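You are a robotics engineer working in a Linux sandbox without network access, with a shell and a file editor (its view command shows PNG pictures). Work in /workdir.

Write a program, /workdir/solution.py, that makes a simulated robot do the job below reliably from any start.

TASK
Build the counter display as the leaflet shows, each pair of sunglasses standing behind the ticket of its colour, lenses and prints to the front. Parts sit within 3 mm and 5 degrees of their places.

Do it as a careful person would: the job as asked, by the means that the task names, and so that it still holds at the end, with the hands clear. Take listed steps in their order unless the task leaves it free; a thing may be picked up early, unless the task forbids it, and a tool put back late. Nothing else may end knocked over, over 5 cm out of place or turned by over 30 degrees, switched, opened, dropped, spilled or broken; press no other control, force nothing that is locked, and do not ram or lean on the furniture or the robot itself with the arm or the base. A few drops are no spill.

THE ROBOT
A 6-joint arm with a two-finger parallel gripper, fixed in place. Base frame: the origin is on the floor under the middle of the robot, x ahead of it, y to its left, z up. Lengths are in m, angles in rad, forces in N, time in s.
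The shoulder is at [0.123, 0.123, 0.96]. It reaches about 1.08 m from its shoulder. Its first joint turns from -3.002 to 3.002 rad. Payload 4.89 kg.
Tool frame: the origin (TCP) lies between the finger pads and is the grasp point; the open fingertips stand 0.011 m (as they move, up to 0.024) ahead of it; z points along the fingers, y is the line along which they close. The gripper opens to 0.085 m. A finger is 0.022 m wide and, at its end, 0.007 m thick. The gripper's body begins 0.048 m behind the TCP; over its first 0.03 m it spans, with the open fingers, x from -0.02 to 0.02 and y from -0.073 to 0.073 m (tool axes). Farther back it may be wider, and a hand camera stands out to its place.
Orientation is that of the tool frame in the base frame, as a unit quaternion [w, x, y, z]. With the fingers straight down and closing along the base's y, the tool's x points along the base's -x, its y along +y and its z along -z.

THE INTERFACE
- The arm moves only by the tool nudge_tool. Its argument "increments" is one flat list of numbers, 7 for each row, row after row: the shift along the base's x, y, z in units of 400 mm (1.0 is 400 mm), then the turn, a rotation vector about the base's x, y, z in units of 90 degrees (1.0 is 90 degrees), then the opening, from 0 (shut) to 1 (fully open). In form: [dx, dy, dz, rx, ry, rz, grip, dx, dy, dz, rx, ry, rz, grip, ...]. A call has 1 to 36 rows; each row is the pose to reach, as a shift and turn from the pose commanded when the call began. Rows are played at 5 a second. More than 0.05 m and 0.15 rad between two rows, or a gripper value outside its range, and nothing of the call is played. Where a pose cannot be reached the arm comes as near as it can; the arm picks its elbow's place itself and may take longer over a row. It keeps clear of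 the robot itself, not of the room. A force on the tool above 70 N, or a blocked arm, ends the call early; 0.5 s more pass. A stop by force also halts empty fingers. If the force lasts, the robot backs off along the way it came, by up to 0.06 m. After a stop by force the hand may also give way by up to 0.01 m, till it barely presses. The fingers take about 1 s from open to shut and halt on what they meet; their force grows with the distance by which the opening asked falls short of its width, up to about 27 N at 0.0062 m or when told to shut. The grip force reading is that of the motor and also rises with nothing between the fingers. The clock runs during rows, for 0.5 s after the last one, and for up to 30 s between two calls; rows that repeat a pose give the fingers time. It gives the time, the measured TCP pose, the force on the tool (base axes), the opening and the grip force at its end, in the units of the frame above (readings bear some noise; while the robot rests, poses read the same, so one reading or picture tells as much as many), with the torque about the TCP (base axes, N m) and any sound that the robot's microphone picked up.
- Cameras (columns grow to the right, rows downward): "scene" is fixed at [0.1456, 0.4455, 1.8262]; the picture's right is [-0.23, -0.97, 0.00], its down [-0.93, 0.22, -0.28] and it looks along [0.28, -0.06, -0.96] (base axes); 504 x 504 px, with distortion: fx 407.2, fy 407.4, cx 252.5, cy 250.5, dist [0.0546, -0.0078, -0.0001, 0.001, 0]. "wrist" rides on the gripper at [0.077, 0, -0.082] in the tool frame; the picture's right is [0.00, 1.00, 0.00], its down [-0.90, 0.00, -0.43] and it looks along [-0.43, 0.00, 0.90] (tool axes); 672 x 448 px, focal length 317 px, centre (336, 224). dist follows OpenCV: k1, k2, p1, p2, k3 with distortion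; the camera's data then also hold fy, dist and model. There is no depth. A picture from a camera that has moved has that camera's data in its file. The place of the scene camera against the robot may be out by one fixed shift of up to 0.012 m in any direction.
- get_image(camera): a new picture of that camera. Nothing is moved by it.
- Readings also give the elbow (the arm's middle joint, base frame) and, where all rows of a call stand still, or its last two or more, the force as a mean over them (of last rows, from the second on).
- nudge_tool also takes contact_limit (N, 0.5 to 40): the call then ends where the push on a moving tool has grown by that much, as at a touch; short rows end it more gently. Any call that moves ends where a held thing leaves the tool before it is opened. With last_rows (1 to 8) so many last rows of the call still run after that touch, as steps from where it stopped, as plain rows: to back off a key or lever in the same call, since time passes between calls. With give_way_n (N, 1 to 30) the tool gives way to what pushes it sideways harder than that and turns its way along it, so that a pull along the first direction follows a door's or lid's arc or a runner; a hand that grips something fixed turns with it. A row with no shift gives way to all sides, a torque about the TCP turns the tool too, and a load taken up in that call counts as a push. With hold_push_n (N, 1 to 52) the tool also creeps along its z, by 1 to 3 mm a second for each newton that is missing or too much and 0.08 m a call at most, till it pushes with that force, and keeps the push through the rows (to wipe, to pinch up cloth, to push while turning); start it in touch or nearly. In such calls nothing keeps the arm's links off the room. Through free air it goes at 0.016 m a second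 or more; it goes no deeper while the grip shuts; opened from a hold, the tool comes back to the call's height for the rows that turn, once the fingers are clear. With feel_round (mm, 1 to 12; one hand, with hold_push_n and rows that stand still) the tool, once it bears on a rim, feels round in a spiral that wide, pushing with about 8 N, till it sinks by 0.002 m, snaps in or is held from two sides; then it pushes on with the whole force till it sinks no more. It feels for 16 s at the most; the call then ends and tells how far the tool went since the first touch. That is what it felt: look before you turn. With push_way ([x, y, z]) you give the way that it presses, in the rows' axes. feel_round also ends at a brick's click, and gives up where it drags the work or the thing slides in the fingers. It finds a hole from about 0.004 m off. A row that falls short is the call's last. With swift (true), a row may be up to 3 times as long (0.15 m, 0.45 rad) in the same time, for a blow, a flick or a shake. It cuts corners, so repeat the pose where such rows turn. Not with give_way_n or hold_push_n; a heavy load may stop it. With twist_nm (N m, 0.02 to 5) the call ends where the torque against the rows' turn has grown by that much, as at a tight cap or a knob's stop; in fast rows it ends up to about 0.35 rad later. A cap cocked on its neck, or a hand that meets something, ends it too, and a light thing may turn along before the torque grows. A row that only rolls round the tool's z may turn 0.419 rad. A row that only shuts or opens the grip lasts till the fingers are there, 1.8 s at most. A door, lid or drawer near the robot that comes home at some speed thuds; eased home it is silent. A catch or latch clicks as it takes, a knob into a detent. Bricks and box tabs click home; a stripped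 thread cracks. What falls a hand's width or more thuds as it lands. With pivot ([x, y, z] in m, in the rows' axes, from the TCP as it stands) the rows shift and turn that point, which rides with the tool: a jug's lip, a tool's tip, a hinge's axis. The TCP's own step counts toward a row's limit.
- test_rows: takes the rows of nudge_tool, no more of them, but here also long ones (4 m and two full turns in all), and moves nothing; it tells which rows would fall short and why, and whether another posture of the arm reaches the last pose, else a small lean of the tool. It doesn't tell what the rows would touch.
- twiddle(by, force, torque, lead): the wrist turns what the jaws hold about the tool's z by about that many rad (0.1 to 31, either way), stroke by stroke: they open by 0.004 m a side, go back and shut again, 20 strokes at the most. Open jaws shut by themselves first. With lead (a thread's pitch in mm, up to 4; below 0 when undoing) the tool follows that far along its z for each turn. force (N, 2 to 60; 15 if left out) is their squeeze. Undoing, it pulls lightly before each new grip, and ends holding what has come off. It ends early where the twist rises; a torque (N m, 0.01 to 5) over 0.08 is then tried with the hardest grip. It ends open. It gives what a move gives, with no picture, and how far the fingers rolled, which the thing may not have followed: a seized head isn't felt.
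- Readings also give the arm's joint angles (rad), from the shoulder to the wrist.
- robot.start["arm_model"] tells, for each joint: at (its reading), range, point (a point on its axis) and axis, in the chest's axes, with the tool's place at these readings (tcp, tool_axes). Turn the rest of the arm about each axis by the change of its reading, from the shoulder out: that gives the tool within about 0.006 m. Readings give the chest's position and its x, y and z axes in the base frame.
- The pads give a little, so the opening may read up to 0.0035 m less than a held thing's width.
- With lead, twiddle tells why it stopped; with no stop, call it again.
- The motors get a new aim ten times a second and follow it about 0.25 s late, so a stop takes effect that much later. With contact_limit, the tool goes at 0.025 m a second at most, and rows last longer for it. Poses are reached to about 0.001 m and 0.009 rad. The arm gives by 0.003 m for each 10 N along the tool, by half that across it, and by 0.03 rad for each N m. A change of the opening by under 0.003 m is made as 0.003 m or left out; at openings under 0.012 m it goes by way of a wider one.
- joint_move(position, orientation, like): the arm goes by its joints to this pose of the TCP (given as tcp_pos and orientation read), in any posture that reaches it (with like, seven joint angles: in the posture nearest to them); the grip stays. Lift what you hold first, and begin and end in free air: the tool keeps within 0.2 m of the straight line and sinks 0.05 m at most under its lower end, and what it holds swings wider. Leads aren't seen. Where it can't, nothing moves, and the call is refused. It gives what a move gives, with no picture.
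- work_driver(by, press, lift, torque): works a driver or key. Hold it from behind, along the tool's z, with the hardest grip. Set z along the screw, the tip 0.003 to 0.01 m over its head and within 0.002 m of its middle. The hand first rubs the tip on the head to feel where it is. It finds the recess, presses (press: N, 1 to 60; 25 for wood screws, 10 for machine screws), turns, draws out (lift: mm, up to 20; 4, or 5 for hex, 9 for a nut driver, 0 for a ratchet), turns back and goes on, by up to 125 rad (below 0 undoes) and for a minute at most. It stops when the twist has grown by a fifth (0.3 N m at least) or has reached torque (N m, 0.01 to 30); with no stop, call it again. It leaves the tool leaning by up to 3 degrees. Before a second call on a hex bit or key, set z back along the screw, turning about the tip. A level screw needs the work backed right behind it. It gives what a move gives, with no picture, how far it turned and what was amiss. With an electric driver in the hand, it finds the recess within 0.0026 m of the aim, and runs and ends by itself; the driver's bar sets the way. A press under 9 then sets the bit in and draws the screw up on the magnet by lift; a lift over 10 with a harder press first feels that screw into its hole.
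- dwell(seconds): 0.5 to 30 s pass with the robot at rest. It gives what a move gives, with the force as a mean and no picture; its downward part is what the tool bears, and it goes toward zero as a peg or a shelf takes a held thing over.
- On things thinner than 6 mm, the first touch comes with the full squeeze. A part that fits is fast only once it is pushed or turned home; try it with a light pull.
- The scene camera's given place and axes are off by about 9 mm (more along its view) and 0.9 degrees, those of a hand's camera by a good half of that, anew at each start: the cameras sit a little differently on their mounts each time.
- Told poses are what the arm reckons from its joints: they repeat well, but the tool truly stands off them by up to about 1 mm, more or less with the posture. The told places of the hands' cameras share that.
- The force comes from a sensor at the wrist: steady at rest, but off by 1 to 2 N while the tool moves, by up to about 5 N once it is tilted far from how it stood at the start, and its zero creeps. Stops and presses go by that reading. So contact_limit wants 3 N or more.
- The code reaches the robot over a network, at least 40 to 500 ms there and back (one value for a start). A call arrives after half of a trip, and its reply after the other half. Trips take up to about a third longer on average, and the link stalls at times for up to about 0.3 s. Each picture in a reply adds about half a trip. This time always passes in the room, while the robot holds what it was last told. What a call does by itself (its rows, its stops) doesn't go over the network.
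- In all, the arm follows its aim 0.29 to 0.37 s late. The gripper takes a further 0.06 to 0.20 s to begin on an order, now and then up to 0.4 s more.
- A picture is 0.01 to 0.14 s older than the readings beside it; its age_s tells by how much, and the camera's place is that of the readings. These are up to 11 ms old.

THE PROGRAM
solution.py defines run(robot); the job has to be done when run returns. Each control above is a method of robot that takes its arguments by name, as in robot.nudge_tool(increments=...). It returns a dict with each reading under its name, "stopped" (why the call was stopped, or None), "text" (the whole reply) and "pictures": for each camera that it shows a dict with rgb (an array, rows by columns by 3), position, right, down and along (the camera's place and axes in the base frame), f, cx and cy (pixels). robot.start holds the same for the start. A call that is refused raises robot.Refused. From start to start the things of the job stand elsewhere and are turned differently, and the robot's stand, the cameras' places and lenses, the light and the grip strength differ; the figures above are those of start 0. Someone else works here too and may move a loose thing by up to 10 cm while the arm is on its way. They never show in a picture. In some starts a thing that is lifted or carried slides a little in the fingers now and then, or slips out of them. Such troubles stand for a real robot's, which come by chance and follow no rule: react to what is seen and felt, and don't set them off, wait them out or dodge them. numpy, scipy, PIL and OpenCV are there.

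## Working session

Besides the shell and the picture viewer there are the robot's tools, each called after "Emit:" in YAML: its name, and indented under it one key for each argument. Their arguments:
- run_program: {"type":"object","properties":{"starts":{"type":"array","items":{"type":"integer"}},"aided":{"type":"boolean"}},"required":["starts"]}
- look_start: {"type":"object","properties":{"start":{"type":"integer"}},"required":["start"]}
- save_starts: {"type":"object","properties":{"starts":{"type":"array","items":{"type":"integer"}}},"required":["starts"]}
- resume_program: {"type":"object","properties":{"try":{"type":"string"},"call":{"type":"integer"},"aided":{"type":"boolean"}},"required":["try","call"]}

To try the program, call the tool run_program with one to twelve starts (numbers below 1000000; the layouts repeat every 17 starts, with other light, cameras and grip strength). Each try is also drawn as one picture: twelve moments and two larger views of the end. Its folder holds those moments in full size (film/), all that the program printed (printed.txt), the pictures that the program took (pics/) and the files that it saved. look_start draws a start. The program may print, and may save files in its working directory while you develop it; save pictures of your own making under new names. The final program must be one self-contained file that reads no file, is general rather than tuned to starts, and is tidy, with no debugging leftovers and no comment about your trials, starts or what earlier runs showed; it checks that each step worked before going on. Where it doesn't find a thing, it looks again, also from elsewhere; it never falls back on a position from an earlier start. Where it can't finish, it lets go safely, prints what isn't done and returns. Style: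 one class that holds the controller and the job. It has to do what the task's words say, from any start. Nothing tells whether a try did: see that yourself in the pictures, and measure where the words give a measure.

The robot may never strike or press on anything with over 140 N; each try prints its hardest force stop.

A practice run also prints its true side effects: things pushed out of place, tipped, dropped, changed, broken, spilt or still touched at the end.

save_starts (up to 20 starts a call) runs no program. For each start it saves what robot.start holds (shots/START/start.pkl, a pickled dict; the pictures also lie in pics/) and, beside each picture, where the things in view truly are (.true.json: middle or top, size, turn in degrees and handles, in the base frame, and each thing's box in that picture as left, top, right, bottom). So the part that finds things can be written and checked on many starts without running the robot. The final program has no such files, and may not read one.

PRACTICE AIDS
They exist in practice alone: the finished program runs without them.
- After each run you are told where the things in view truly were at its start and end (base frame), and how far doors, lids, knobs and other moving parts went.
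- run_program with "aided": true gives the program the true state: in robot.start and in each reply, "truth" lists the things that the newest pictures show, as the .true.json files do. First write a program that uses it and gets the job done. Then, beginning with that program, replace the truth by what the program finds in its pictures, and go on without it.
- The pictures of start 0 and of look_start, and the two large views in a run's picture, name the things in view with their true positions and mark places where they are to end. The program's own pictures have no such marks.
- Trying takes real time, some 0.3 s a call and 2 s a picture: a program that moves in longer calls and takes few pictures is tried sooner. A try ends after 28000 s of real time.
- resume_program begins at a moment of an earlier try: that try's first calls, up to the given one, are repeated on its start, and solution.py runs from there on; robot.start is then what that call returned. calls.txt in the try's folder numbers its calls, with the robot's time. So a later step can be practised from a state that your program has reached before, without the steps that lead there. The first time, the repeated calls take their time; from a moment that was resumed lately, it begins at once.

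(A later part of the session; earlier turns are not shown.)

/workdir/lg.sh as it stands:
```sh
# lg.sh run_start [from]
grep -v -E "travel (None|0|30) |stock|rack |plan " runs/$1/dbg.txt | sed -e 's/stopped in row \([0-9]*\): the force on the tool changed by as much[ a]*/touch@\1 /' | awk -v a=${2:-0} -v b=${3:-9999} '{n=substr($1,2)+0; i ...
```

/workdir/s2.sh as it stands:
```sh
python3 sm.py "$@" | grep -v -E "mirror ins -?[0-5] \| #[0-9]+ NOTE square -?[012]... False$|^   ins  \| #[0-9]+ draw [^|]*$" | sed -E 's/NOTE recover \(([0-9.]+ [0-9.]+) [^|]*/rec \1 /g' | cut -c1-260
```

```bash
cd /workdir; sh s2.sh 059 | head -70
```

```text
== 059_start119 
  #115 header ins  | #129 slid x0.0 z19.1 r0 g0.89 | #129 SETBACK the header has slid to the fingertips
  #215 short post ins 13 1 | 
  truth n=15 bad=0 
== 059_start125 
  truth n=15 bad=0 
== 059_start129 
  #141 tall post ins 0 | #151 slid x0.0 z13.7 r0 g0.90
  #167 tall post ins  | #177 slid x0.1 z17.8 r0 g0.87 | #179 SETBACK the tall post left the fingers
  #179 tall post ins  | #186 rec 0.89 0.73 | #186 NOTE stand up 20.3 [-1.00 0.00 -0.00] [130.2 -171.3] [[1.00 0.00  | #194 NOTE sidestep [-28.3 -28.3 0.00] -4.78 1.18
  #200 tall post ins  | #207 rec 0.80 0.62 | #207 NOTE stand up 8.71 [0.00 0.00 1.00] [114.4 -171.2] [[0.74 0.00 -0
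  #220 tall post ins -0 | #227 rec 0.82 0.64 
  #370 cradle ins  | #381 SETBACK the cradle left the fingers
  #381 cradle ins -1 | #388 rec 0.88 0.74 | #398 slid x1.6 z0.4 r-4 g0.89
  truth n=15 bad=1 pink sunglasses [3. 1. 0.] yaw-2 tilt0
== 059_start131 
  #113 header ins  | #126 SETBACK the header left the fingers
  #126 header ins -1 | #133 rec 0.71 0.48 | #139 rec 0.82 0.52 
  #326 cradle ins -0 | #338 slid x-1.7 z0.5 r4 g0.78
  #463 sunglasses blue ins 2 | #475 slid x3.5 z0.3 r4 g0.69
  truth n=15 bad=0 
== 059_start132 
  #503 sunglasses pink ins 2 | #526 placed sunglasses 1129 (0.76 0.44 [2.82 -0.19 -0.01] [-0.51 0.13 -0.36]) (0.75 0.43 [2.90 -0.16 0.06] [-0.34 0.19 -0.35]) | #526 SETBACK the sunglasses does not sit right
  truth n=15 bad=0 
== 059_start133 
  #330 cradle ins  | #334 SETBACK the cradle is no longer where it was
  truth n=15 bad=0 
== 059_start134 
  #214 short post ins 14 0 | 
  #514 sunglasses pink ins 2 | #526 slid x-5.2 z0.3 r2 g0.75
  #537 sunglasses green ins  | #541 SETBACK the sunglasses is no longer where it was
  #563 sunglasses green ins  | #570 rec 0.57 0.50 | #576 rec 0.62 0.49 | #576 NOTE stand up 15.6 [0.00 -0.00 1.00] [-275.5 -287.6] [[0.00 -1.00
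  #591 sunglasses green ins 2 | #598 rec 0.79 0.59 | #609 slid x3.5 z-0.3 r1 g0.74
  truth n=15 bad=0 
== 059_start135 Not done: step 8, pink sunglasses: the sunglasses is lost.
  #490 sunglasses pink ins  | #500 slid x1.2 z-1.2 r0 g0.80 | #501 SETBACK the sunglasses left the fingers
  truth n=15 bad=1 pink sunglasses [  350. -1011.  -809.] yaw89 tilt90
== 059_start136 
  #79 mirror ins 0 | #95 NOTE square 9.34 False | #102 NOTE square 0.31 False
  #118 header ins  | #131 SETBACK the header left the fingers
  #131 header ins -0 | #138 rec 0.95 0.59 
  #306 cradle ins  | #317 SETBACK the cradle left the fingers
  #317 cradle ins 0 | #324 rec 0.82 0.71 
  #529 sunglasses pink ins 1 | #542 slid x-3.9 z-0.0 r3 g0.75
  truth n=15 bad=0 
== 059_start137 
  #93 mirror ins -1 | #108 NOTE square 5.06 False | #115 NOTE square 0.01 False
  #281 cradle ins  | #290 SETBACK the cradle left the fingers
  #290 cradle ins 0 | #297 rec 0.86 0.70 
  #341 cradle ins -0 | #343 draw [-56.6 -92.0 -0.08] 30.0
  truth n=15 bad=0 
```

```bash
cd /workdir && ls && sh lg.sh 059_start135 480 510 | cut -c1-260 | head -120
```

```text
K1.npy
__pycache__
an.py
b1.py
base1.npy
ch.py
core.py
dbg.py
dev.py
e.py
e1.py
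e10.py
e11.py
e12.py
e2.py
e3.py
e4.py
e5.py
e6.py
e7.py
e8.py
e9.py
e_a.py
e_b.py
e_c.py
e_d.py
ed.py
exp1.py
explore.py
eye1.npy
f1.py
f2.py
f3.py
f4.py
f5.py
f6.py
f7.py
f8.py
f9.py
fin.py
final.py
g1.py
g2.py
g3.py
g4.py
g5.py
g6.py
g_S.pkl
g_items.pkl
g_p.npy
g_p2.npy
ge.py
gr.py
gs.py
gy.py
h1.py
h2.py
h3.py
h4.py
h5.py
he1.npy
hg.pkl
hg.py
hg2.py
hg3.py
hset.pkl
hset.py
j1.py
j2.py
j3.py
k1.py
k2.py
lg.sh
lint.py
m1.py
m2.py
m3.py
m4.py
m5.py
m6.py
m7.py
main.py
main_v1.py
mem.py
mk.sh
mont.py
ms.py
ms2.py
mset.pkl
o0.txt
o1.txt
off.py
p1.py
p1_v10.py
p1_v11.py
p1_v12.py
p1_v13.py
p1_v14.py
p1_v15.py
p1_v2.py
p1_v3.py
p1_v4.py
p1_v5.py
p1_v6.py
p1_v7.py
p1_v8.py
p1_v9.py
p2.py
p2_v10.py
p2_v11.py
p2_v12.py
p2_v13.py
p2_v14.py
p2_v15.py
p2_v2.py
p2_v3.py
p2_v4.py
p2_v5.py
p2_v6.py
p2_v7.py
p2_v8.py
p2_v9.py
p3_v10.py
p3_v11.py
p3_v12.py
p3_v13.py
p3_v14.py
p3_v15.py
p3_v2.py
p3_v3.py
p3_v4.py
p3_v5.py
p3_v6.py
p3_v7.py
p3_v8.py
p3_v9.py
part1.py
part2.py
part3.py
pics
poses1.pkl
probe.py
q1.py
r1.py
r2.py
r2a.txt
r2b.txt
rec.py
resume_staged.txt
rp.py
runs
rw.py
s2.sh
safe_035.py
safe_048.py
shots
show.py
sl.py
sm.py
sm.sh
solution.py
st
stage.py
start0
sx.sh
t1.py
t10.py
t11.py
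t12.py
t13.py
t14.py
t15.py
t16.py
t17.py
t18.py
t19.py
t2.py
t20.py
t21.py
t22.py
t23.py
t24.py
t3.py
t4.py
t5.py
t6.py
t7.py
t8.py
t9.py
te.py
tl.py
tr.py
truth.py
ts.py
u1.py
u2.py
v
viz.py
wrapper.py
y1.py
y2.py
z1.py
z2.py
zh.py
zm.py
#481 held sunglasses  (0.40 0.73 [0.10 0.04 -0.16] -0.04) 
#481 base 1.00 12 [-0.86 -0.00 0.20] 0.00
#481 carrier cradle 0.98 188 [-0.93 -0.16 0.20] [1.11 0.13 0.04]
#483 align [-0.11 0.15 -0.54]
#484 insert (0 0) 1.96 [0.10 -0.90 0.60] [-0.92 0.56 1.83]
#490 base 0.82 164 [-0.68 -0.37 0.61] -0.00
#490 placed cradle 811 (0.87 0.69 [-0.29 0.46 -0.21] [1.04 0.20 0.09]) (0.87 0.69 [-0.29 0.46 -0.21] [1.04 0.20 0.09])
#490 placed sunglasses 1242 (0.79 0.50 [-0.05 1.23 0.01] [-0.87 -0.11 -0.55]) (0.80 0.51 [0.01 1.24 -0.02] [-0.85 0.12 -0.52])
#490 ===== sunglasses pink [-85.0 16.0 108.0]
#492 grasp 11.9 [-31.4 -2.40 51.7] 24.0 43.6
#494 pregrasp 0.81 709 [0.02 0.33 0.31] [0.00 0.00 0.16]
#497 gripped 22.0 21.6 [-0.30 -1.70 1.20] [-0.04 -0.01 0.30]
#498 anchor 0.72 622 [0.14 0.59 0.05] -0.05
#500 held sunglasses  (0.38 0.79 [0.16 -0.04 -0.35] 0.08) (0.48 0.80 [1.22 0.07 -1.18] 0.38) SLID
#501   move stopped in row 6: the held thing left the tool; the commande [68.9 -432.3 29.1] gap 0.00 F [0.30 -1.50 0.00] (heard: thud)
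#501 SETBACK the sunglasses left the fingers
#501 ===== sunglasses pink [-85.0 16.0 108.0]
#508 NOTE recover
```

```bash
cd /workdir && wc -l part1.py part2.py part3.py && cat mk.sh fin.py lint.py && cat part3.py
```

```text
   430 part1.py
   524 part2.py
  1118 part3.py
  2072 total
cat /workdir/part1.py /workdir/part2.py /workdir/part3.py > /workdir/main.py
# main.py without the practice code -> final.py
import re,subprocess
subprocess.run(['sh','mk.sh'])
s=open('main.py').read()
def sub(a,b):
    global s
    assert s.count(a)==1,(a,s.count(a));s=s.replace(a,b)
sub('from dbg import DBG\n','')
sub('        self.force = np.array(reading["ft_force"])\n','')
sub('shape("sunglasses"','shape("pair of sunglasses"')
sub(', about=None, log=True):',', about=None):')
sub('(), pads, False)','(), pads)')
sub('''            if not self.seats:
                self.take_stock()
                DBG.state(self)
            if not self.seats[0].part:
                self.bring_base_within_reach()
''','''            self.take_stock()
            self.bring_base_within_reach()
''')
s=''.join(l for l in s.splitlines(True) if not re.match(r'\s*(DBG[(.]|log and DBG|show = lambda|if .*: DBG\()',l))
assert 'DBG' not in s
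open('final.py','w').write(s)
compile(s,'final.py','exec')
print(len(s.splitlines()),'lines; longest',max(map(len,s.splitlines())))
import ast,sys,re
src=open('final.py').read();t=ast.parse(src)
for f in ast.walk(t):
    if isinstance(f,ast.FunctionDef):
        st={n.id for n in ast.walk(f) if isinstance(n,ast.Name) and isinstance(n.ctx,ast.Store)}|{a.arg for a in f.args.args}
        ld={n.id for n in ast.walk(f) if isinstance(n,ast.Name) and isinstance(n.ctx,ast.Load)}
        u=st-ld-{'_','self'}
        if u: print(f.name,'unused',u)
        if len(re.findall(r'\b'+f.name+r'\b',src))<2: print('never called',f.name)
for n in t.body:
    if isinstance(n,ast.Assign):
        for m in ast.walk(n.targets[0]):
            if isinstance(m,ast.Name) and len(re.findall(r'\b'+m.id+r'\b',src))<2: print('unused const',m.id)
kw={k.arg for n in ast.walk(t) if isinstance(n,ast.Call) and getattr(n.func,'id','') in('Record','dict','thing_at','shape') for k in n.keywords if k.arg}
at={n.attr for n in ast.walk(t) if isinstance(n,ast.Attribute) and isinstance(n.ctx,ast.Load)}
print('fields never read',kw-at,{n.attr for n in ast.walk(t) if isinstance(n,ast.Attribute) and isinstance(n.ctx,ast.Store)}-at)
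import builtins
glob_={m.id for n in t.body if isinstance(n,ast.Assign) for m in ast.walk(n) if isinstance(m,ast.Name)}|{n.name for n in t.body if hasattr(n,'name')}|{(a.asname or a.name).split('.')[0] for n in t.body if isinstance(n,(ast.Import,ast.ImportFrom)) for a in n.names}|set(dir(builtins))
tops=[f for n in t.body for f in ([n] if isinstance(n,ast.FunctionDef) else n.body if isinstance(n,ast.ClassDef) else []) if isinstance(f,ast.FunctionDef)]
for f in tops:
    st={n.id for n in ast.walk(f) if isinstance(n,ast.Name) and isinstance(n.ctx,ast.Store)}|{n.arg for n in ast.walk(f) if isinstance(n,ast.arg)}|{n.name for n in ast.walk(f) if isinstance(n,(ast.FunctionDef,ast.ExceptHandler))}
    u={n.id for n in ast.walk(f) if isinstance(n,ast.Name)}-st-glob_
    if u: print(f.name,'undefined',u)
    # ------------------------------------------------------------ taking stock

    def spot_base(self, view, frame, size):
        """The base's rough pose, from the colour of its wood."""
        tint = tints(view.smooth)
        usual = np.median(tint[tint[..., 2] > np.percentile(tint[..., 2], 60)], axis=0)
        wood = ramp(tint[..., 0] - usual[0], 0.08, 0.25) * ramp(tint[..., 2] - usual[2], -1.8, -1.4)
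        return self.bars(BASE, [view], [wood.astype(np.float32)], frame, size, 1)[0][0]

    def calibrate(self, scene):
        """Looks at the base from several sides and finds its pose, the table's colour and the hand camera's true mount."""
        rough = self.spot_base(scene, pose(600, 300), (1200, 1800))
        heading = yaw_of(rough) + np.sign(rough[:2, 1] @ (rough[:2, 3] - self.arm.root[:2])) * np.pi / 2
        self.fixtures = [solids(pose(*rough[:3, 3], heading - np.pi / 2), np.array([block(2000, 700, -50, 150)]))]
        views, sightings = [], []
        for swing, pitch, roll, distance in ((0, -5, 0, 340), (-90, -5, 0, 330), (-30, -5, 30, 300), (0, 30, 0, 300),
                                             (30, -5, -30, 300), (90, -5, 0, 330), (0, 0, 0, 270)):
            view = self.look(apply(rough, (0, 0, 22)), distance, heading + swing * DEG, pitch * DEG, roll * DEG)
            if not views:
                rough = self.spot_base(view, rough, (600, 450))
            tries = [self.search(BASE, rough @ pose(yaw=flip), [view], (20, 20, 24, 0, 0, 3 * DEG), (4, 4, 8, 1, 1, 1.5 * DEG))
                     for flip in ((0,) if views else (0, np.pi))]
            tries = [self.search(BASE, T, [view], (4, 4, 6, 0, 0, DEG), (1, 1, 2, 1, 1, 0.5 * DEG)) for T, _ in tries]
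            seen = self.fit(BASE, max(tries, key=lambda t: t[1])[0], [view], (5, 5, 5, 0.02, 0.02, 0.02))
            forget([view])
            if seen.good > 0.55:
                views.append(view)
                sightings.append(inv(self.camera(view)) @ seen.T)
                rough = pose(*seen.T[:3, 3], yaw_of(seen.T))
        if len(views) < 5:
            raise Setback("the base was not found")

        def misses(x):
            return np.concatenate([(pixels(v, apply(inv(v.tool @ self.eye @ twist(x[4:])) @ rough @ pose(*x[:4]), BASE.P[::20]))
                                    - pixels(v, apply(M, BASE.P[::20]))).ravel() for v, M in zip(views, sightings)])

        x = least_squares(misses, np.zeros(10), x_scale=(5, 5, 5, 0.02, 5, 5, 5, 0.01, 0.01, 0.01), loss="soft_l1").x
        self.eye = self.eye @ twist(x[4:])
        self.base = thing_at(BASE, rough @ pose(*x[:4]))
        self.table, self.heading, self.things = self.base.T[2, 3], heading, [self.base]
        around = np.array([a + s * np.subtract(b, a) for a, b in rim(400, 224, 0) for s in np.linspace(0, 1, 30)])
        shown = [(view, *self.project(view, self.base.T, around)) for view in views]
        self.cast = np.median(np.vstack([tints(sample(view.smooth, uv[ok])) for view, uv, ok in shown]), axis=0)
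        return views

    def fit_mount(self, things, views):
        """Refines the hand camera's mount, the table's height and the poses of things that rest on it, all at once."""
        def rest(x, i):
            return things[i].T @ pose(x[7 + 3 * i], x[8 + 3 * i], x[6], x[9 + 3 * i])

        for thing in things:
            thing.T = self.on_table(thing.T)
        x = self.adjust([(view, thing.form, lambda x, v=view, i=i: inv(v.tool @ self.eye @ twist(x[:6])) @ rest(x, i), ())
                         for view in views for i, thing in enumerate(things)],
                        (5, 5, 5, 0.01, 0.01, 0.01, 3) + (5, 5, 0.02) * len(things), (5, 4, 3, 2, 1.5)).x
        self.eye, self.table = self.eye @ twist(x[:6]), self.table + x[6]
        for i, thing in enumerate(things):
            thing.T = rest(x, i)

    def read_leaflet(self, bench):
        """Finds the leaflet's plan; gives its pose and the colour that it shows over each post."""
        for across in (130, 20, 240, -100, -220):
            view = self.look(apply(bench, (across, 195, 45)), 310, self.heading, 30 * DEG)
            tries = [T if T[:2, 0] @ bench[:2, 0] > 0 else T @ pose(yaw=np.pi) for T, _ in
                     self.bars(PLAN, [view], [self.tone(view, "wood")], bench @ pose(across, 230), (500, 220), 4)]
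            T = max((self.search(PLAN, T, [view], (16, 20, 0, 0, 0, 0.2), (2, 2, 1, 1, 1, 0.03)) for T in tries),
                    key=lambda t: t[1])[0]
            seen = self.fit(PLAN, T, [view], (3, 3, 1, 0.02, 0.005, 0.03))
            if seen.good > 0.7 and seen.count > 0.6 * len(PLAN.P):
                break
        else:
            raise Setback("the leaflet's plan was not found")
        view = self.look(apply(seen.T, (0, 0, 45)), 220, yaw_of(seen.T) + np.pi / 2, 35 * DEG)
        T = self.fit(PLAN, seen.T, [view], (3, 3, 1, 0.02, 0.005, 0.03)).T @ SHEET
        spots = [(x, y) for y in (-56, 16) for x in (-85, 85)]
        patch = np.array([(x, y, 0) for x in range(-70, 71, 2) for y in range(-12, 13, 2)])
        tint = np.array([tints(sample(view.smooth, self.project(view, T, (patch + (*spot, 0)) * PLAN_SCALE)[0]))[:, :2].mean(0)
                         for spot in spots])
        hue = dict(zip(COLOURS, np.array([(0.9, 0.45), (0.2, -1), (-0.4, 0.9), (-0.85, -0.5)])))
        order = max(itertools.permutations(COLOURS), key=lambda names: sum(t @ hue[n] for t, n in zip(tint, names)))
        DBG("plan", order, tint - tint.mean(0))
        return T, dict(zip(spots, order))

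    def fill_racks(self, views):
        """Finds the parts that stand in the racks, the surest first."""
        tries = []
        for rack in [t for t in self.things if t.form in RACKS]:
            for at, forms in RACKS[rack.form]:
                for form in forms:
                    part = thing_at(form, rack.T @ at, None, rack, slot=at, sunk=rack.form.size[2] - at[2, 3])
                    near = self.best_views(views, form, part.T)
                    if form is TICKET:
                        strip = [(x, y, 20) for x in range(-14, 15, 2) for y in range(-3, 4)]
                        shown = [(v, *self.project(v, part.T, strip)) for v in near]
                        part.colour = max(COLOURS, key=lambda c: sum(sample(self.tone(v, c), uv)[ok].sum() for v, uv, ok in shown))
                    tries.append((self.fit_seated(part, near), part))
        for seen, part in sorted(tries, key=lambda pair: -pair[0].good):
            wanted = any(form is part.form and colour == part.colour for form, colour, _ in self.missing())
            vacant = not any(t.on is part.on and t.slot is part.slot for t in self.things)
            DBG("rack", part.form.name, seen.good, wanted and vacant)
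            if wanted and vacant and (seen.good > 0.35 or part.form is MIRROR):
                part.T, part.home = seen.T, (part.on, part.slot, part.sunk)
                self.things.append(part)

    def fit_seated(self, part, views):
        """Fits a part that stands in a hole or slot, where it may lean."""
        form, others, T = part.form, self.around(part), part.on.T @ part.slot
        about = T @ pose(z=4)
        spans, steps, sigma = form.play
        for scale in (1, 0.4):
            T = self.search(form, T, [self.in_colour(view, part.colour) for view in views], np.multiply(spans, scale),
                            np.multiply(steps, 0.5 + scale / 2), others, about)[0]
        return self.weigh(part, self.fit(form, T, views, sigma, others, about), views)

    def around(self, thing):
        return [t for t in self.things if t is not thing and apart(t.T, thing.T) < 330]

    def missing(self):
        wanted = [(POST_RACK, None, 1), (TICKET_RACK, None, 1), (STAND, None, 1), (HEADER, None, 1), (CRADLE, None, 4),
                  *((GLASSES, colour, 1) for colour in COLOURS), (UPRIGHT, None, 2), (TALL_POST, None, 2), (MIRROR, None, 1),
                  *((TICKET, colour, 1) for colour in COLOURS), (SHORT_POST, None, 2)]
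        counts = [(form, colour, n - sum(t.form is form and t.colour == colour for t in self.things)) for form, colour, n in wanted]
        return [entry for entry in counts if entry[2] > 0]

    def take_stock(self):
        """Calibrates the camera, reads the leaflet and finds every part."""
        scene = self.make_view(self.robot.start["pictures"]["scene"], False)
        self.move(raised(self.tool, max(0, self.table + 290 - self.tool[2, 3])))
        try:
            views = self.calibrate(scene)
        except Setback:
            self.travel(pose(380, -150, self.table + 320) @ DOWN)
            views = self.calibrate(self.picture("scene"))
        bench = pose(*self.base.T[:3, 3], self.heading - np.pi / 2)
        self.fixtures = [solids(bench, np.array([block(2000, 700, -50, 0), block(700, 330, 0, 215, 560, -100),
                                                 block(700, 700, 0, 190, -560, 0), block(700, 370, 0, 215, 560, 200)]))]
        sheet, colours = self.read_leaflet(bench)
        self.fixtures.append(solids(sheet, LEAFLET))
        stations = ((-400, 80, 20), (-420, -150, 20), (-130, -190, 0), (130, -190, 0),
                    (330, -150, 0), (520, -130, -20), (420, 70, -20))
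        for shift, pitch in ((0, 5), (90, 20), (-70, -10)):
            views += [self.look(apply(bench, (u + shift * np.sign(u), v, 20)), 400, self.heading + swing * DEG, pitch * DEG)
                      for u, v, swing in stations]
            for stage in ((POST_RACK, TICKET_RACK, STAND, HEADER, CRADLE), (GLASSES, SHORT_POST)):
                for form, colour, count in self.missing():
                    if form in stage:
                        found = self.find(form, views, bench @ pose(0, -20), (1300, 720), count, colour, self.things)
                        self.things += [thing for thing in found if thing.worth > 0.12]
                        forget(views)
                if STAND in stage:
                    self.fit_mount([t for t in self.things if t.form in (BASE, POST_RACK, TICKET_RACK, HEADER, CRADLE)], views)
                    self.fill_racks(views)
                    forget(views)
            if not self.missing():
                break
        else:
            raise Setback("not found: " + ", ".join(f"{colour or ''} {form.name}".strip() for form, colour, _ in self.missing()))
        self.measure_bench(bench, views, sheet)
        self.list_seats(colours)
        DBG("stock", [(t.form.name, t.colour, (inv(bench) @ t.T)[:2, 3].round()) for t in self.things])

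    def measure_bench(self, bench, views, sheet):
        """Notes the part of the table that the job takes up, the table's front edge, and what the arm has to keep clear of."""
        taken = np.vstack([apply(inv(bench) @ t.T, t.form.P)[:, :2] for t in self.things])
        low, high, top = taken.min(0), taken.max(0), raised(bench, self.table - bench[2, 3])
        guess = top @ pose(y=low[1] - 20)
        views = self.best_views(views, EDGE, guess)
        rough = self.search(EDGE, guess, views, (0, 90, 0, 0, 0, 0.2), (3, 3, 1, 1, 1, 0.015))[0]
        seen = self.fit(EDGE, rough, views, (0, 3, 0, 0, 0, 0.02))
        DBG("edge", seen.good)
        found = seen.good > 0.6
        self.bench = Record(T=top, low=low, high=high, edge=seen.T if found else guess @ pose(y=70))
        beside = np.array([block(400, 800, 0, 220, high[0] + 290), block(400, 800, 0, 120, low[0] - 320)])
        self.fixtures = [solids(seen.T if found else guess @ pose(y=-100), EDGE.boxes), solids(top, beside), solids(sheet, LEAFLET)]

    def list_seats(self, colours):
        """The seats in the leaflet's order.

        Each tells its step, its part, the seats beneath it, its pose on the base, how deep the part goes in,
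        and how far in front of it the hand stops to see it.
        """
        def seat(step, form, on, at, depth, aside, colour=None):
            self.seats.append(Record(step=step, form=form, on=on, at=at, depth=depth, aside=aside, colour=colour,
                                     part=None, tries=0, trouble="it was not reached"))
< truncated lines 238-900 >
...) - 720, 0) / 30
                     + np.maximum(60 - room, 0) / 10)
            tried = ((cost + tolls[i] + self.approach_cost(goals[i] @ hold.G, hold.width + 7, part, [], 30), hold, goals[i])
                     for i in [i for i in np.argsort(tolls) if room[i] > 10][:200])
            plans += itertools.islice((plan for plan in tried if np.isfinite(plan[0])), 30)
        return min(plans, key=lambda plan: plan[0], default=None)

    def spots_for(self, form, R):
        """Level frames on the table at which a shape in the attitude R is safe from falling over the edge."""
        grid = itertools.product(*(np.arange(a + 20, b, 30) for a, b in zip(self.bench.low, self.bench.high)))
        spots = np.array([self.bench.T @ pose(x, y, 0, k * np.pi / 4) for x, y in grid for k in range(8)])
        size, inward = np.ptp(extent(form, R), axis=0), (inv(self.bench.edge) @ spots)[:, 1]
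        return spots[inward[:, 3] - abs(inward[:, :2]) @ size[:2] / 2 > 40 + 0.7 * size[2]]

    def stand_up(self, part):
        """Sets a fallen part down upright, or else so that the next turn can do that, or else where there is more room.

        Sunglasses can be stood up only when they lie on their lenses.
        """
        holds = [Record(G=G, width=width, opening=width + slack, lift=30,
                        cost=cost + toll + 4 * sum(np.allclose(G, other) for other in part.failed)
                        + self.approach_cost(part.T @ G, width + slack, part, [], 30, -6))
                 for cost, G, width in self.slant_grasps(part.form) if (part.T @ G)[2, 2] < -0.5 and abs((part.T @ G)[2, 1]) < 0.6
                 for slack, toll in ((18, 0), (9, 2))]
        if part.form is not GLASSES:
            aims = [(R, self.spots_for(part.form, R), (60,)) for R in (np.eye(4), ON_SIDE, inv(ON_SIDE))
                    if R[2, 2] > 0.5 or R[2, :3] @ part.T[2, :3] < 0.7]
        elif part.T[2, 1] > 0.7:
            aims = [(np.eye(4), np.array([self.bench.edge @ pose(x, 24, 0, np.pi) for x in range(-550, 551, 25)]), (91,))]
        else:
            aims = [(ON_FACE, self.spots_for(GLASSES, np.eye(4)), (35, 62))]
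        usable = [hold for hold in holds if np.isfinite(hold.cost)]
        plan = next(filter(None, (self.plan_turn(part, R, usable, *where) for R, *where in aims)), None)
        if usable and not plan:
            wanted = min(holds, key=lambda hold: (aims[0][0] @ hold.G)[2, 2])
            spots = self.spots_for(part.form, part.T)
            hands = spots @ raised(resting(part.form, part.T), 10) @ wanted.G
            room = self.clearance(hands, wanted.opening, [t for t in self.things if t is not part])
            roomy = self.reaches(hands, 40) & (room > 12) & (apart(spots, self.on_table(middle(part.form, part.T))) > 50)
            plan = self.plan_turn(part, part.T, usable, spots[roomy], (60,))
        if plan is None:
            return self.rake(part)
        cost, hold, goal = plan
        DBG("NOTE stand up", cost, goal[2, :3], (inv(self.bench.T) @ goal)[:2, 3], hold.G[:3, 2:].T)
        part.origin, part.on = part.T, None
        self.pick(part, hold)
        self.lower_onto(goal)
        self.let_go(part, goal)
        part.astray, part.sunk = True, 0

    def plan_draw(self, thing, wall, depth, opening, distance):
        """The tool's poses that hook the fingertips so deep behind a wall's top edge and draw it along its y, or None."""
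        for tilt, flip in itertools.product((10, 20, 30, 40, 50, -5, -20), (1, -1)):
            hook = pose(0, -depth * max(np.tan(tilt * DEG), 0) - 4, -depth, flip * 90 * DEG)
            T = wall @ hook @ turn("y", flip * tilt * DEG) @ DOWN @ pose(11 * flip, 0, -fingertip(opening))
            way = np.array([raised(T, 35), raised(T, 15)] + [shifted(T, wall[:3, 1] * d) for d in np.linspace(0, distance + 4, 8)])
            others = [t for t in self.things if t is not thing]
            if self.reaches(way, 3).all() and self.clearance(way, opening, others).min() > 3:
                return Record(way=way, opening=opening, shift=wall[:3, 1] * distance)
        return None

    def draw(self, thing, plan, pace=4.0, force=25):
        """Draws a thing along with the fingertips."""
        DBG("draw", plan.shift, np.degrees(np.arccos(-plan.way[0, 2, 2])))
        self.travel(plan.way[0], plan.opening)
        seen = self.fit(thing.form, thing.T, [self.picture()], (2, 2, 0.3, 0, 0, 0.02), self.around(thing),
                        middle(thing.form, thing.T))
        if not self.convincing(thing.form, seen):
            raise Setback(f"the {thing.form.name} is no longer where it was")
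        way = seen.T @ inv(thing.T) @ plan.way
        self.move(way[2], 3.0, contact_limit=5)
        self.move(way[-1], pace, contact_limit=force)
        DBG("drawn", self.force, (inv(way[-1]) @ self.tool)[:3, 3])
        self.move(shifted(self.tool, -4 * plan.shift / np.linalg.norm(plan.shift)), pace)
        self.move(self.within_reach(raised(self.tool, 45)), 8.0)
        self.shift(thing, shifted(seen.T, plan.shift))

    def set_upright(self, seat):
        """Pushes a cradle that has tipped forward back by its front, with a finger on each side of its ticket."""
        cradle = seat.part
        plan = self.plan_draw(cradle, pose(*apply(cradle.T, (0, -25.5, 22)), yaw_of(self.base.T)), 6, 60.0, 3.5)
        if plan:
            self.draw(cradle, plan, 1.0, 3)
            for other in self.seats:
                if other.part and seat in (other, *other.on):
                    other.part.T = self.base.T @ other.at

    def room_after(self, part, way):
        """The room that a part has once it is drawn that far over the table; none where it cannot get there."""
        swept = np.array([shifted(part.T, s * way) for s in np.linspace(0, 1, 20)])
        others = obstacles([t for t in self.things if t is not part], self.fixtures[2:])
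        room = gaps(*solids(swept, part.form.boxes), *others).min(-1)
        end = (inv(self.bench.T) @ middle(part.form, swept[-1]))[:2, 3]
        free = room.min() > min(room[0] - 1, 5) and (end > self.bench.low + 25).all() and (end < self.bench.high).all()
        return room[-1] if free else -np.inf

    def rake(self, part):
        """Draws a fallen part to where it lies nearer and has more room."""
        def trouble(way):
            return (max(self.radius(shifted(frame, way)) - 820, 0) / 10 + max(50 - self.room_after(part, way), 0) / 5
                    + np.linalg.norm(way) / 100)

        frame = middle(part.form, part.T)
        sides = [frame @ pose(yaw=k * np.pi / 2) for k in range(4)]
        for side, distance in sorted(itertools.product(sides, range(30, 151, 20)), key=lambda o: trouble(o[0][:3, 1] * o[1]))[:8]:
            low, high = extent(part.form, inv(side) @ part.T)
            plan = self.plan_draw(part, side @ pose(0, low[1], high[2]), min(high[2] - low[2] - 0.5, 0.75 * (high[2] - low[2]) + 1),
                                  np.clip(0.5 * (high[0] - low[0]) - 8, 2, 70), distance)
            if plan and np.isfinite(trouble(plan.shift)):
                part.astray = True
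                return self.draw(part, plan)
        raise Setback(f"no way was found to stand the {part.form.name} up")

    def bring_base_within_reach(self):
        """Draws the base nearer, by less than 5 cm, where the arm cannot lift a part over its seat."""
        origin = self.base.T
        for _ in range(3):
            spare = min(self.posture(np.array([raised(self.base.T @ seat.at @ G, seat.depth + 8) for cost, G, _ in
                                               self.grasps(seat.form) if cost < 4])).spare.max() for seat in self.seats[:4])
            distance = min(14 - 1.1 * spare, 46 - apart(origin, self.base.T))
            DBG("spare", spare)
            if spare > 8 or distance < 3:
                return
            facing = self.base.T[:2, 1] @ (self.arm.root[:2] - self.base.T[:2, 3]) > 0
            plan = self.plan_draw(self.base, self.base.T @ pose(yaw=0 if facing else np.pi) @ pose(0, -95, 22), 12, 60.0, distance)
            if plan:
                self.draw(self.base, plan)
                self.sight(self.base)

    def free_cradle(self, part, seat):
        """Draws a cradle by its recess to where it can be grasped."""
        start = part.T
        for distance, side in itertools.product(range(20, 201, 20), range(4)):
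            wall = start @ pose(0, 6, 22, side * 90 * DEG) @ pose(0, 78 if side % 2 else 16.5)
            if np.isinf(self.room_after(part, wall[:3, 1] * (distance + 10))):
                continue
            plan = self.plan_draw(part, wall, 4.5, 6.0 if side % 2 else 60.0, distance + 8)
            part.T = shifted(start, wall[:3, 1] * distance)
            grasp = plan and self.plan_grasp(part, seat)
            part.T = start
            if grasp:
                self.draw(part, plan)
                return self.sight(part)
        raise Setback("the cradle cannot be drawn to where it can be grasped")

    def choose_part(self, seat):
        """The part for a seat, such that the parts left over suit the seats left over."""
        seated = [s.part for s in self.seats]
        parts = [t for t in self.things if t.form is seat.form and t.colour == seat.colour and t not in seated]
        seats = [seat] + [s for s in self.seats if s.form is seat.form and s.colour == seat.colour and not s.part and s is not seat]
        if not parts:
            raise Setback(f"the {seat.form.name} is lost")
        if len(parts) == 1 or seat.form is not CRADLE or any(t.astray or t.on for t in parts):
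            return min(parts, key=lambda t: (not t.astray and t.on is not self.base, self.radius(t.T)))
        costs = [[getattr(self.plan_grasp(part, s), "cost", 100 + 50 * (s is seat)) for part in parts] for s in seats]
        DBG("NOTE costs", np.array(costs))
        return parts[linear_sum_assignment(costs)[1][0]]

    def fill(self, seat):
        """Brings a part of the right kind to a seat."""
        part = self.choose_part(seat)
        DBG("=====", seat.form.name, seat.colour, seat.at[:3, 3])
        DBG.state(self)
        if not part.astray and part.on is not self.base:
            self.sight(part)
        if part.astray:
            self.recover(part, seat)
        if part.on is self.base:
            if self.in_place(seat, part) and self.check(seat, part):
                return
            if part.astray:
                raise Setback(f"the {part.form.name} was not made out in its seat")
        if part.form.lettering and part.on is not self.base:
            self.read_front(part)
        if not stands(part.T):
            return self.stand_up(part)
        if part.on and part.on.form is TICKET_RACK:
            part.T = part.on.T @ part.slot
        grasp = self.plan_grasp(part, seat)
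        if grasp is None and part.form is CRADLE:
            self.free_cradle(part, seat)
            grasp = self.plan_grasp(part, seat)
        if grasp is None and part.form is not MIRROR:
            grasp = self.plan_grasp(part, seat, least=-5)
            if grasp is None and not part.on:
                return self.stand_up(part)
        part.origin = part.T
        if grasp is None and part.form is MIRROR:
            first = self.plan_grasp(part, Record(at=REST, on=[], depth=0))
            if first:
                self.pick(part, first)
                part.T = rest = self.base.T @ REST @ first.turn
                grasp = self.plan_grasp(part, seat, first.G[:3, 1])
                if grasp:
                    self.square_up(grasp, True, rest)
        elif grasp:
            self.pick(part, grasp)
            if part.form is MIRROR:
                self.square_up(grasp, False)
        if grasp is None:
            raise Setback(f"no grasp was found for the {part.form.name}")
        self.place(seat, grasp)
        if not self.check(seat, part):
            DBG("NOTE askew")
            part.failed.append(grasp.G)
            raise Setback(f"the {part.form.name} does not sit right")

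    def inspect(self):
        """Looks the display over from three sides; tells whether it was in order.

        It empties the seats whose parts are out of place and carry nothing, and sets tipped cradles upright.
        """
        views = [self.look(apply(self.base.T, (0, -35, 80)), 300, self.heading + swing * DEG, pitch * DEG)
                 for swing, pitch in ((-40, 45), (0, 5), (40, 45))]
        self.fit_base(views)
        filled = [seat for seat in self.seats if seat.part]
        for seat in filled:
            seat.trouble = None if self.sits_right(seat, seat.part, views) else f"the {seat.form.name} does not sit right"
            if seat.trouble: DBG("NOTE final", seat.form.name, seat.colour, seat.at[:2, 3])
        wrong = [seat for seat in filled if seat.trouble and not any(seat in other.on for other in filled)]
        tipped = [seat for seat in filled if seat.form is CRADLE and rotvec(inv(self.base.T) @ seat.part.T)[0] > 1.8 * DEG]
        for seat in tipped:
            with contextlib.suppress(Setback):
                self.set_upright(seat)
        for seat in wrong:
            seat.part = None
        return not wrong and not tipped

    def fill_seats(self, last_step):
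        """Fills the empty seats up to that step in their order, each once its carriers are in place; tries anew after a setback."""
        while True:
            waiting = [seat for seat in self.seats if seat.step <= last_step and not seat.part and seat.tries < 8
                       and all(below.part for below in seat.on)]
            if not waiting:
                return
            seat = waiting[0]
            seat.tries += 1
            try:
                self.fill(seat)
                seat.trouble = None if seat.part else f"the {seat.form.name} has fallen over"
            except Setback as setback:
                DBG("SETBACK", setback)
                seat.trouble = str(setback)
                if self.held:
                    self.put_away()

    def build(self):
        """Does the job, and prints what is left undone."""
        try:
            if not self.seats:
                self.take_stock()
                DBG.state(self)
            if not self.seats[0].part:
                self.bring_base_within_reach()
            for last_step in (7, 8):
                for _ in range(3):
                    self.fill_seats(last_step)
                    DBG.state(self)
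                    if self.inspect():
                        break
                self.fill_seats(last_step)
        except Setback as setback:
            print(f"Stopped: {setback}.")
            if self.held:
                self.set_down_here()
        for seat in self.seats:
            if seat.trouble:
                print(f"Not done: step {seat.step}, {seat.colour + ' ' if seat.colour else ''}{seat.form.name}: {seat.trouble}.")


def run(robot):
    DisplayBuilder(robot).build()
```

```bash
cd /workdir && grep -n "def \|left the fingers" part3.py part2.py | cut -c1-150
```

```text
part3.py:3:    def spot_base(self, view, frame, size):
part3.py:10:    def calibrate(self, scene):
part3.py:33:        def misses(x):
part3.py:46:    def fit_mount(self, things, views):
part3.py:48:        def rest(x, i):
part3.py:60:    def read_leaflet(self, bench):
part3.py:84:    def fill_racks(self, views):
part3.py:105:    def fit_seated(self, part, views):
part3.py:115:    def around(self, thing):
part3.py:118:    def missing(self):
part3.py:125:    def take_stock(self):
part3.py:162:    def measure_bench(self, bench, views, sheet):
part3.py:176:    def list_seats(self, colours):
part3.py:182:        def seat(step, form, on, at, depth, aside, colour=None):
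part3.py:201:    def shift(self, thing, T):
part3.py:208:    def on_table(self, T):
part3.py:211:    def locate(self, thing, views, sought=True):
part3.py:232:    def sight(self, part):
part3.py:251:    def slot_places(self, part, seat, views):
part3.py:269:    def rests(self, part, T):
part3.py:274:    def resting_places(self, part, views, expected):
part3.py:301:    def shows_its_material(self, part, T, views):
part3.py:309:    def recover(self, part, seat):
part3.py:314:        def lead(T, glimpsed=False):
part3.py:352:    def read_front(self, part):
part3.py:372:    def grasps(form):
part3.py:384:    def slant_grasps(form):
part3.py:407:    def approach_cost(self, T, gap, part, supports, lift, least=1.5):
part3.py:422:    def plan_grasp(self, part, seat, jaws=None, least=1.5):
part3.py:446:    def fit_close(self, part, views):
part3.py:472:    def close_on(self, part, grasp):
part3.py:492:    def take_hold(self, part, grasp):
part3.py:507:    def pick(self, part, grasp):
part3.py:517:    def pads(self):
part3.py:523:    def headroom(part, T, opening):
part3.py:527:    def fit_held(self, view, jolted=False):
part3.py:546:        def settle(T, loose):
part3.py:579:    def fit_placed(self, part, views):
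part3.py:586:        def within(x, y, yaw, step):
part3.py:594:    def fit_base(self, views):
part3.py:596:        def support(fit):
part3.py:611:    def measure_seat(self, seat, view):
part3.py:636:    def insert(self, seat, goal, offsets):
part3.py:668:    def hover(self, goal, height, extra=0.0):
part3.py:672:    def lower_onto(self, goal, depth=0.0):
part3.py:679:    def let_go(self, part, T):
part3.py:689:    def square_up(self, grasp, anew, rest=None):
part3.py:694:        def early():
part3.py:715:    def find_mirror_end(self):
part3.py:726:    def place(self, seat, grasp):
part3.py:761:    def proper(self, seat):
part3.py:768:    def in_place(self, seat, part):
part3.py:775:    def sits_right(self, seat, part, views):
part3.py:792:    def check(self, seat, part):
part3.py:803:    def put_away(self):
part3.py:818:    def set_down_here(self):
part3.py:829:    def plan_turn(self, part, R, holds, spots, steepest):
part3.py:854:    def spots_for(self, form, R):
part3.py:861:    def stand_up(self, part):
part3.py:897:    def plan_draw(self, thing, wall, depth, opening, distance):
part3.py:908:    def draw(self, thing, plan, pace=4.0, force=25):
part3.py:924:    def set_upright(self, seat):
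part3.py:934:    def room_after(self, part, way):
part3.py:943:    def rake(self, part):
part3.py:945:        def trouble(way):
part3.py:960:    def bring_base_within_reach(self):
part3.py:976:    def free_cradle(self, part, seat):
part3.py:992:    def choose_part(self, seat):
part3.py:1005:    def fill(self, seat):
part3.py:1054:    def inspect(self):
part3.py:1075:    def fill_seats(self, last_step):
part3.py:1093:    def build(self):
part3.py:1117:def run(robot):
part2.py:4:    def __init__(self, robot):
part2.py:16:    def take_reading(self, reading):
part2.py:24:    def measure_arm(self, start):
part2.py:35:    def bearing(self, T):
part2.py:38:    def posture(self, T):
part2.py:60:    def reaches(self, T, margin=0.0):
part2.py:65:    def within_reach(self, T):
part2.py:74:    def highest(self, T, extra):
part2.py:79:    def between(self, A, B, step=15.0):
part2.py:94:    def paced(self, A, path, pace):
part2.py:108:    def play(self, poses, **options):
part2.py:126:                raise Setback(f"the {part.form.name} left the fingers")
part2.py:132:    def move(self, goal, pace=20.0, **options):
part2.py:137:    def align(self, goal, **options):
part2.py:148:    def set_opening(self, opening):
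part2.py:152:    def clearance(self, poses, gap, things, load=None):
part2.py:169:    def sidestep(self, gap, things):
part2.py:171:        def room(step):
part2.py:182:    def travel(self, goal, opening=None):
part2.py:222:    def untangle(self):
part2.py:231:    def radius(self, T):
part2.py:234:    def viewpoint(self, target, distance, heading, pitch=0.0, roll=0.0):
part2.py:239:    def look(self, target, distance, heading=None, pitch=5 * DEG, roll=0.0):
part2.py:252:    def picture(self, camera="wrist"):
part2.py:255:    def make_view(self, picture, on_hand):
part2.py:271:    def camera(self, view):
part2.py:274:    def project(self, view, T, P):
part2.py:280:    def past_fingers(self, view):
part2.py:289:    def tone(self, view, name):
part2.py:301:    def in_colour(self, view, colour):
part2.py:308:    def visible(self, view, form, T, others=()):
part2.py:324:    def search(self, form, T, views, spans, steps, others=(), about=None, probes=()):
part2.py:353:    def support(self, form, T, views, others=(), about=None, probes=()):
part2.py:357:    def adjust(self, sightings, sigma, reaches=(3, 2, 2, 1.5)):
part2.py:385:    def fit(self, form, T, views, sigma, others=(), about=None, log=True):
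part2.py:400:    def fit_free(self, thing, T, views, scales=(1, 1)):
part2.py:410:    def weigh(self, thing, seen, views):
part2.py:424:    def fit_colour(self, colour, T, views, span):
part2.py:428:        def at(x):
part2.py:442:            def cover(x):
part2.py:448:    def plan_map(self, views, images, frame, size, cell):
part2.py:461:    def bars(self, form, views, images, frame, size, count):
part2.py:468:    def best_views(self, views, form, T, count=3):
part2.py:470:        def worth(view):
part2.py:474:    def refine(self, form, T, views, colour=None, others=(), span=8.0):
part2.py:489:    def find(self, form, views, frame, size, count, colour=None, others=()):
part2.py:509:    def convincing(form, seen):
part2.py:512:    def lettered(self, thing, view):
```

```bash
cd /workdir && ls runs/059_start135 | head -20; sed -n '488,503p' runs/059_start135/calls.txt | cut -c1-300
```

```text
calls.txt
dbg.txt
film
film.png
fits.pkl
log.pkl
pics
printed.txt
solution.py
state.pkl
state115.pkl
state139.pkl
state164.pkl
state187.pkl
state210.pkl
state234.pkl
state257.pkl
state280.pkl
state303.pkl
state328.pkl
488 990.1 s nudge_tool
489 992.5 s nudge_tool
490 992.6 s get_image
491 996.2 s nudge_tool
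492 996.3 s get_image
493 1002.6 s nudge_tool
494 1002.6 s get_image
495 1004.5 s nudge_tool
496 1007.1 s nudge_tool
497 1009.0 s nudge_tool
498 1009.1 s get_image
499 1011.6 s nudge_tool
500 1011.6 s get_image
501 1013.6 s nudge_tool
502 1015.2 s nudge_tool
503 1020.6 s nudge_tool
```

```bash
cd /workdir && sed -n 100,232p part2.py
```

```text
        rows = []
        for t in np.linspace(0, clock[-1], int(clock[-1]) + 2)[1:]:
            i = min(np.searchsorted(clock, t), len(moves)) - 1
            part = moves[i] * (t - clock[i]) / (clock[i + 1] - clock[i])
            rows.append(twist(np.r_[0, 0, 0, part[3:]]) @ path[i])
            rows[-1][:3, 3] = path[i, :3, 3] + part[:3]
        return rows

    def play(self, poses, **options):
        """Plays the poses as rows; tells whether all of them ran."""
        origin = self.tool
        for first in range(0, len(poses), 36):
            chunk = np.array(poses[first:first + 36])
            rows = np.c_[(chunk[:, :3, 3] - origin[:3, 3]) / 400, rotvec(chunk @ inv(origin)) / (np.pi / 2),
                         np.full(len(chunk), np.clip(self.opening / 85, 0, 1))]
            try:
                self.take_reading(self.robot.nudge_tool(increments=rows.ravel().tolist(), **options))
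            except self.robot.Refused as refusal:
                raise Setback(f"a move was refused: {refusal}")
            DBG.move(self, chunk[-1], options)
            if angle(self.tool, chunk[-1]) < 0.004:
                self.tool[:3, :3] = chunk[-1][:3, :3]
            if self.held and (self.gap < max(0.15 * self.held.width, 1) or "left the tool" in (self.reading["stopped"] or "")):
                part, self.held = self.held, None
                behind = part.origin[:3, 3] - (self.tool @ self.grip)[:3, 3]
                part.T, part.astray = shifted(self.tool @ self.grip, behind * 70 / max(np.linalg.norm(behind), 140)), True
                raise Setback(f"the {part.form.name} left the fingers")
            if self.reading["stopped"] or "out of reach" in self.reading["text"]:
                return False
            origin = chunk[-1]
        return True

    def move(self, goal, pace=20.0, **options):
        """Goes straight to the goal."""
        rows = self.paced(self.tool, self.between(self.tool, goal), pace)
        return self.play(rows + rows[-1:] * 2, **options)

    def align(self, goal, **options):
        """Goes the last bit to the goal from one side, as the joints ignore the smallest steps; tells whether it met nothing."""
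        beside = shifted(goal, pose(yaw=self.bearing(goal))[:3, :3] @ (-1, 3, 2))
        for _ in range(4):
            if not self.play(self.paced(self.tool, beside[None], 4.0) + [beside] + [goal] * 3, **options):
                return False
            DBG("align", self.tool[:3, 3] - goal[:3, 3])
            if np.linalg.norm(self.tool[:2, 3] - goal[:2, 3]) < 0.35:
                break
        return True

    def set_opening(self, opening):
        self.opening = opening
        self.play([self.tool] * 3)

    def clearance(self, poses, gap, things, load=None):
        """How near the hand, the arm and a load come to the things and fixtures, at each of the poses."""
        B, b = obstacles(things, self.fixtures)
        own = np.tile(np.eye(4), (len(poses), 9, 1, 1))
        own[..., :3, 3] = self.posture(poses).joints
        bodies = [(*solids(poses, hand_boxes(gap)), 0), (own, np.zeros((9, 3)), 48)]
        if load is not None:
            bodies += [(*solids(pose(z=sag) @ poses @ self.grip, load.form.boxes), 0) for sag in (0, -12)]
        least = np.full(len(poses), 60.0)
        for A, a, radius in bodies:
            lo, hi = A[..., :3, 3].reshape(-1, 3).min(0), A[..., :3, 3].reshape(-1, 3).max(0)
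            span = (abs(B[:, :3, :3]) @ b[..., None])[..., 0] + np.linalg.norm(a, axis=1).max() + radius + 30
            near = ((B[:, :3, 3] + span > lo) & (B[:, :3, 3] - span < hi)).all(1)
            if near.any():
                least = np.minimum(least, gaps(A, a, B[near], b[near]).min(-1) - radius)
        return least

    def sidestep(self, gap, things):
        """Goes a little aside where something overhangs the hand or its load."""
        def room(step):
            aside = shifted(self.tool, step)
            way = [shifted(self.tool, s * step) for s in (0.25, 0.5, 0.75)] + [raised(aside, z) for z in range(0, 121, 15)]
            return min(self.clearance(self.within_reach(way), gap, things, self.held).min(), 3) - 0.02 * np.linalg.norm(step)

        if room(np.zeros(3)) < -4:
            step = max((pose(yaw=k * np.pi / 4)[:3, 0] * far for far in (0, 20, 40, 70) for k in range(8)), key=room)
            DBG("NOTE sidestep", step, room(np.zeros(3)), room(step))
            if room(step) > room(np.zeros(3)) + 4:
                self.move(self.within_reach(shifted(self.tool, step)), 8.0, contact_limit=8)

    def travel(self, goal, opening=None):
        """Goes to the goal on the lowest way that is free, and arrives with that opening."""
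        if opening is not None and self.clearance(self.tool[None], opening, self.things)[0] > 10:
            self.opening = opening
        gap = self.gap if self.held else max(self.gap, self.opening)
        things = [t for t in self.things if t is not self.held]
        if apart(self.tool, goal) > 80:
            self.sidestep(gap, things)
        start, goal, best = self.tool, self.within_reach(goal), None
        ends = np.array([start, goal])
        at_ends = self.clearance(ends, gap, things, self.held)
        for rise, pull in [(None, 0)] + sorted(itertools.product((0, 30, 70, 120, 180, 250), (0, 120, 240)), key=sum):
            stops = [start, goal]
            if rise is not None:
                tops = [raised(T, ends[:, 2, 3].max() + rise - T[2, 3]) for T in ends]
                drawn = [shifted(T, pose(yaw=self.bearing(T))[:3, 0] * -min(pull, max(self.radius(T) - 480, 0))) for T in tops]
                stops[1:1] = [tops[0], *drawn, tops[1]] if pull else tops
            legs = [self.within_reach(self.between(A, B)) for A, B in zip(stops, stops[1:]) if apart(A, B) + angle(A, B) > 0.01]
            legs = legs or [goal[None]]
            path = np.concatenate(legs)
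            away = [np.linalg.norm(path[:, :2, 3] - T[:2, 3], axis=1) + 100 * angle(path, T) for T in ends]
            needed = np.minimum(18, np.minimum(*(c - 1.5 + 0.25 * d for c, d in zip(at_ends, away))))
            margin = (self.clearance(path, gap, things, self.held) - needed).min()
            if best is None or margin > best[0] + 2 or margin >= 0:
                best = margin, legs
            if margin >= 0:
                break
        DBG("travel", rise, pull, best[0], at_ends)
        if best[0] < -12:
            raise Setback("no free way was found")
        rows = [start]
        for leg in best[1]:
            rows += self.paced(rows[-1], leg, 35.0 if self.held else 45.0) + [leg[-1]]
        if not self.play(rows[1:] + rows[-1:]) and apart(self.tool, goal) > 10:
            if "out of reach" in self.reading["text"]:
                self.untangle()
            raise Setback("the arm was stopped on its way")
        if opening not in (None, self.opening):
            self.set_opening(opening)

    def untangle(self):
        """Rises into free air and goes by the joints to a posture like the first one."""
        self.move(raised(self.tool, max(self.table + 350 - self.tool[2, 3], 0)), 8.0, contact_limit=8)
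        goal = self.within_reach(pose(*self.tool[:3, 3], self.bearing(self.tool)) @ DOWN)
        position, orientation = (goal[:3, 3] / 1000).tolist(), np.roll(Rotation.from_matrix(goal[:3, :3]).as_quat(), 1).tolist()
        if goal[2, 3] > self.table + 300:
            with contextlib.suppress(self.robot.Refused):
                self.take_reading(self.robot.joint_move(position=position, orientation=orientation, like=self.arm.rest))

    def radius(self, T):
        return np.linalg.norm(T[..., :2, 3] - self.arm.root[:2], axis=-1)
```

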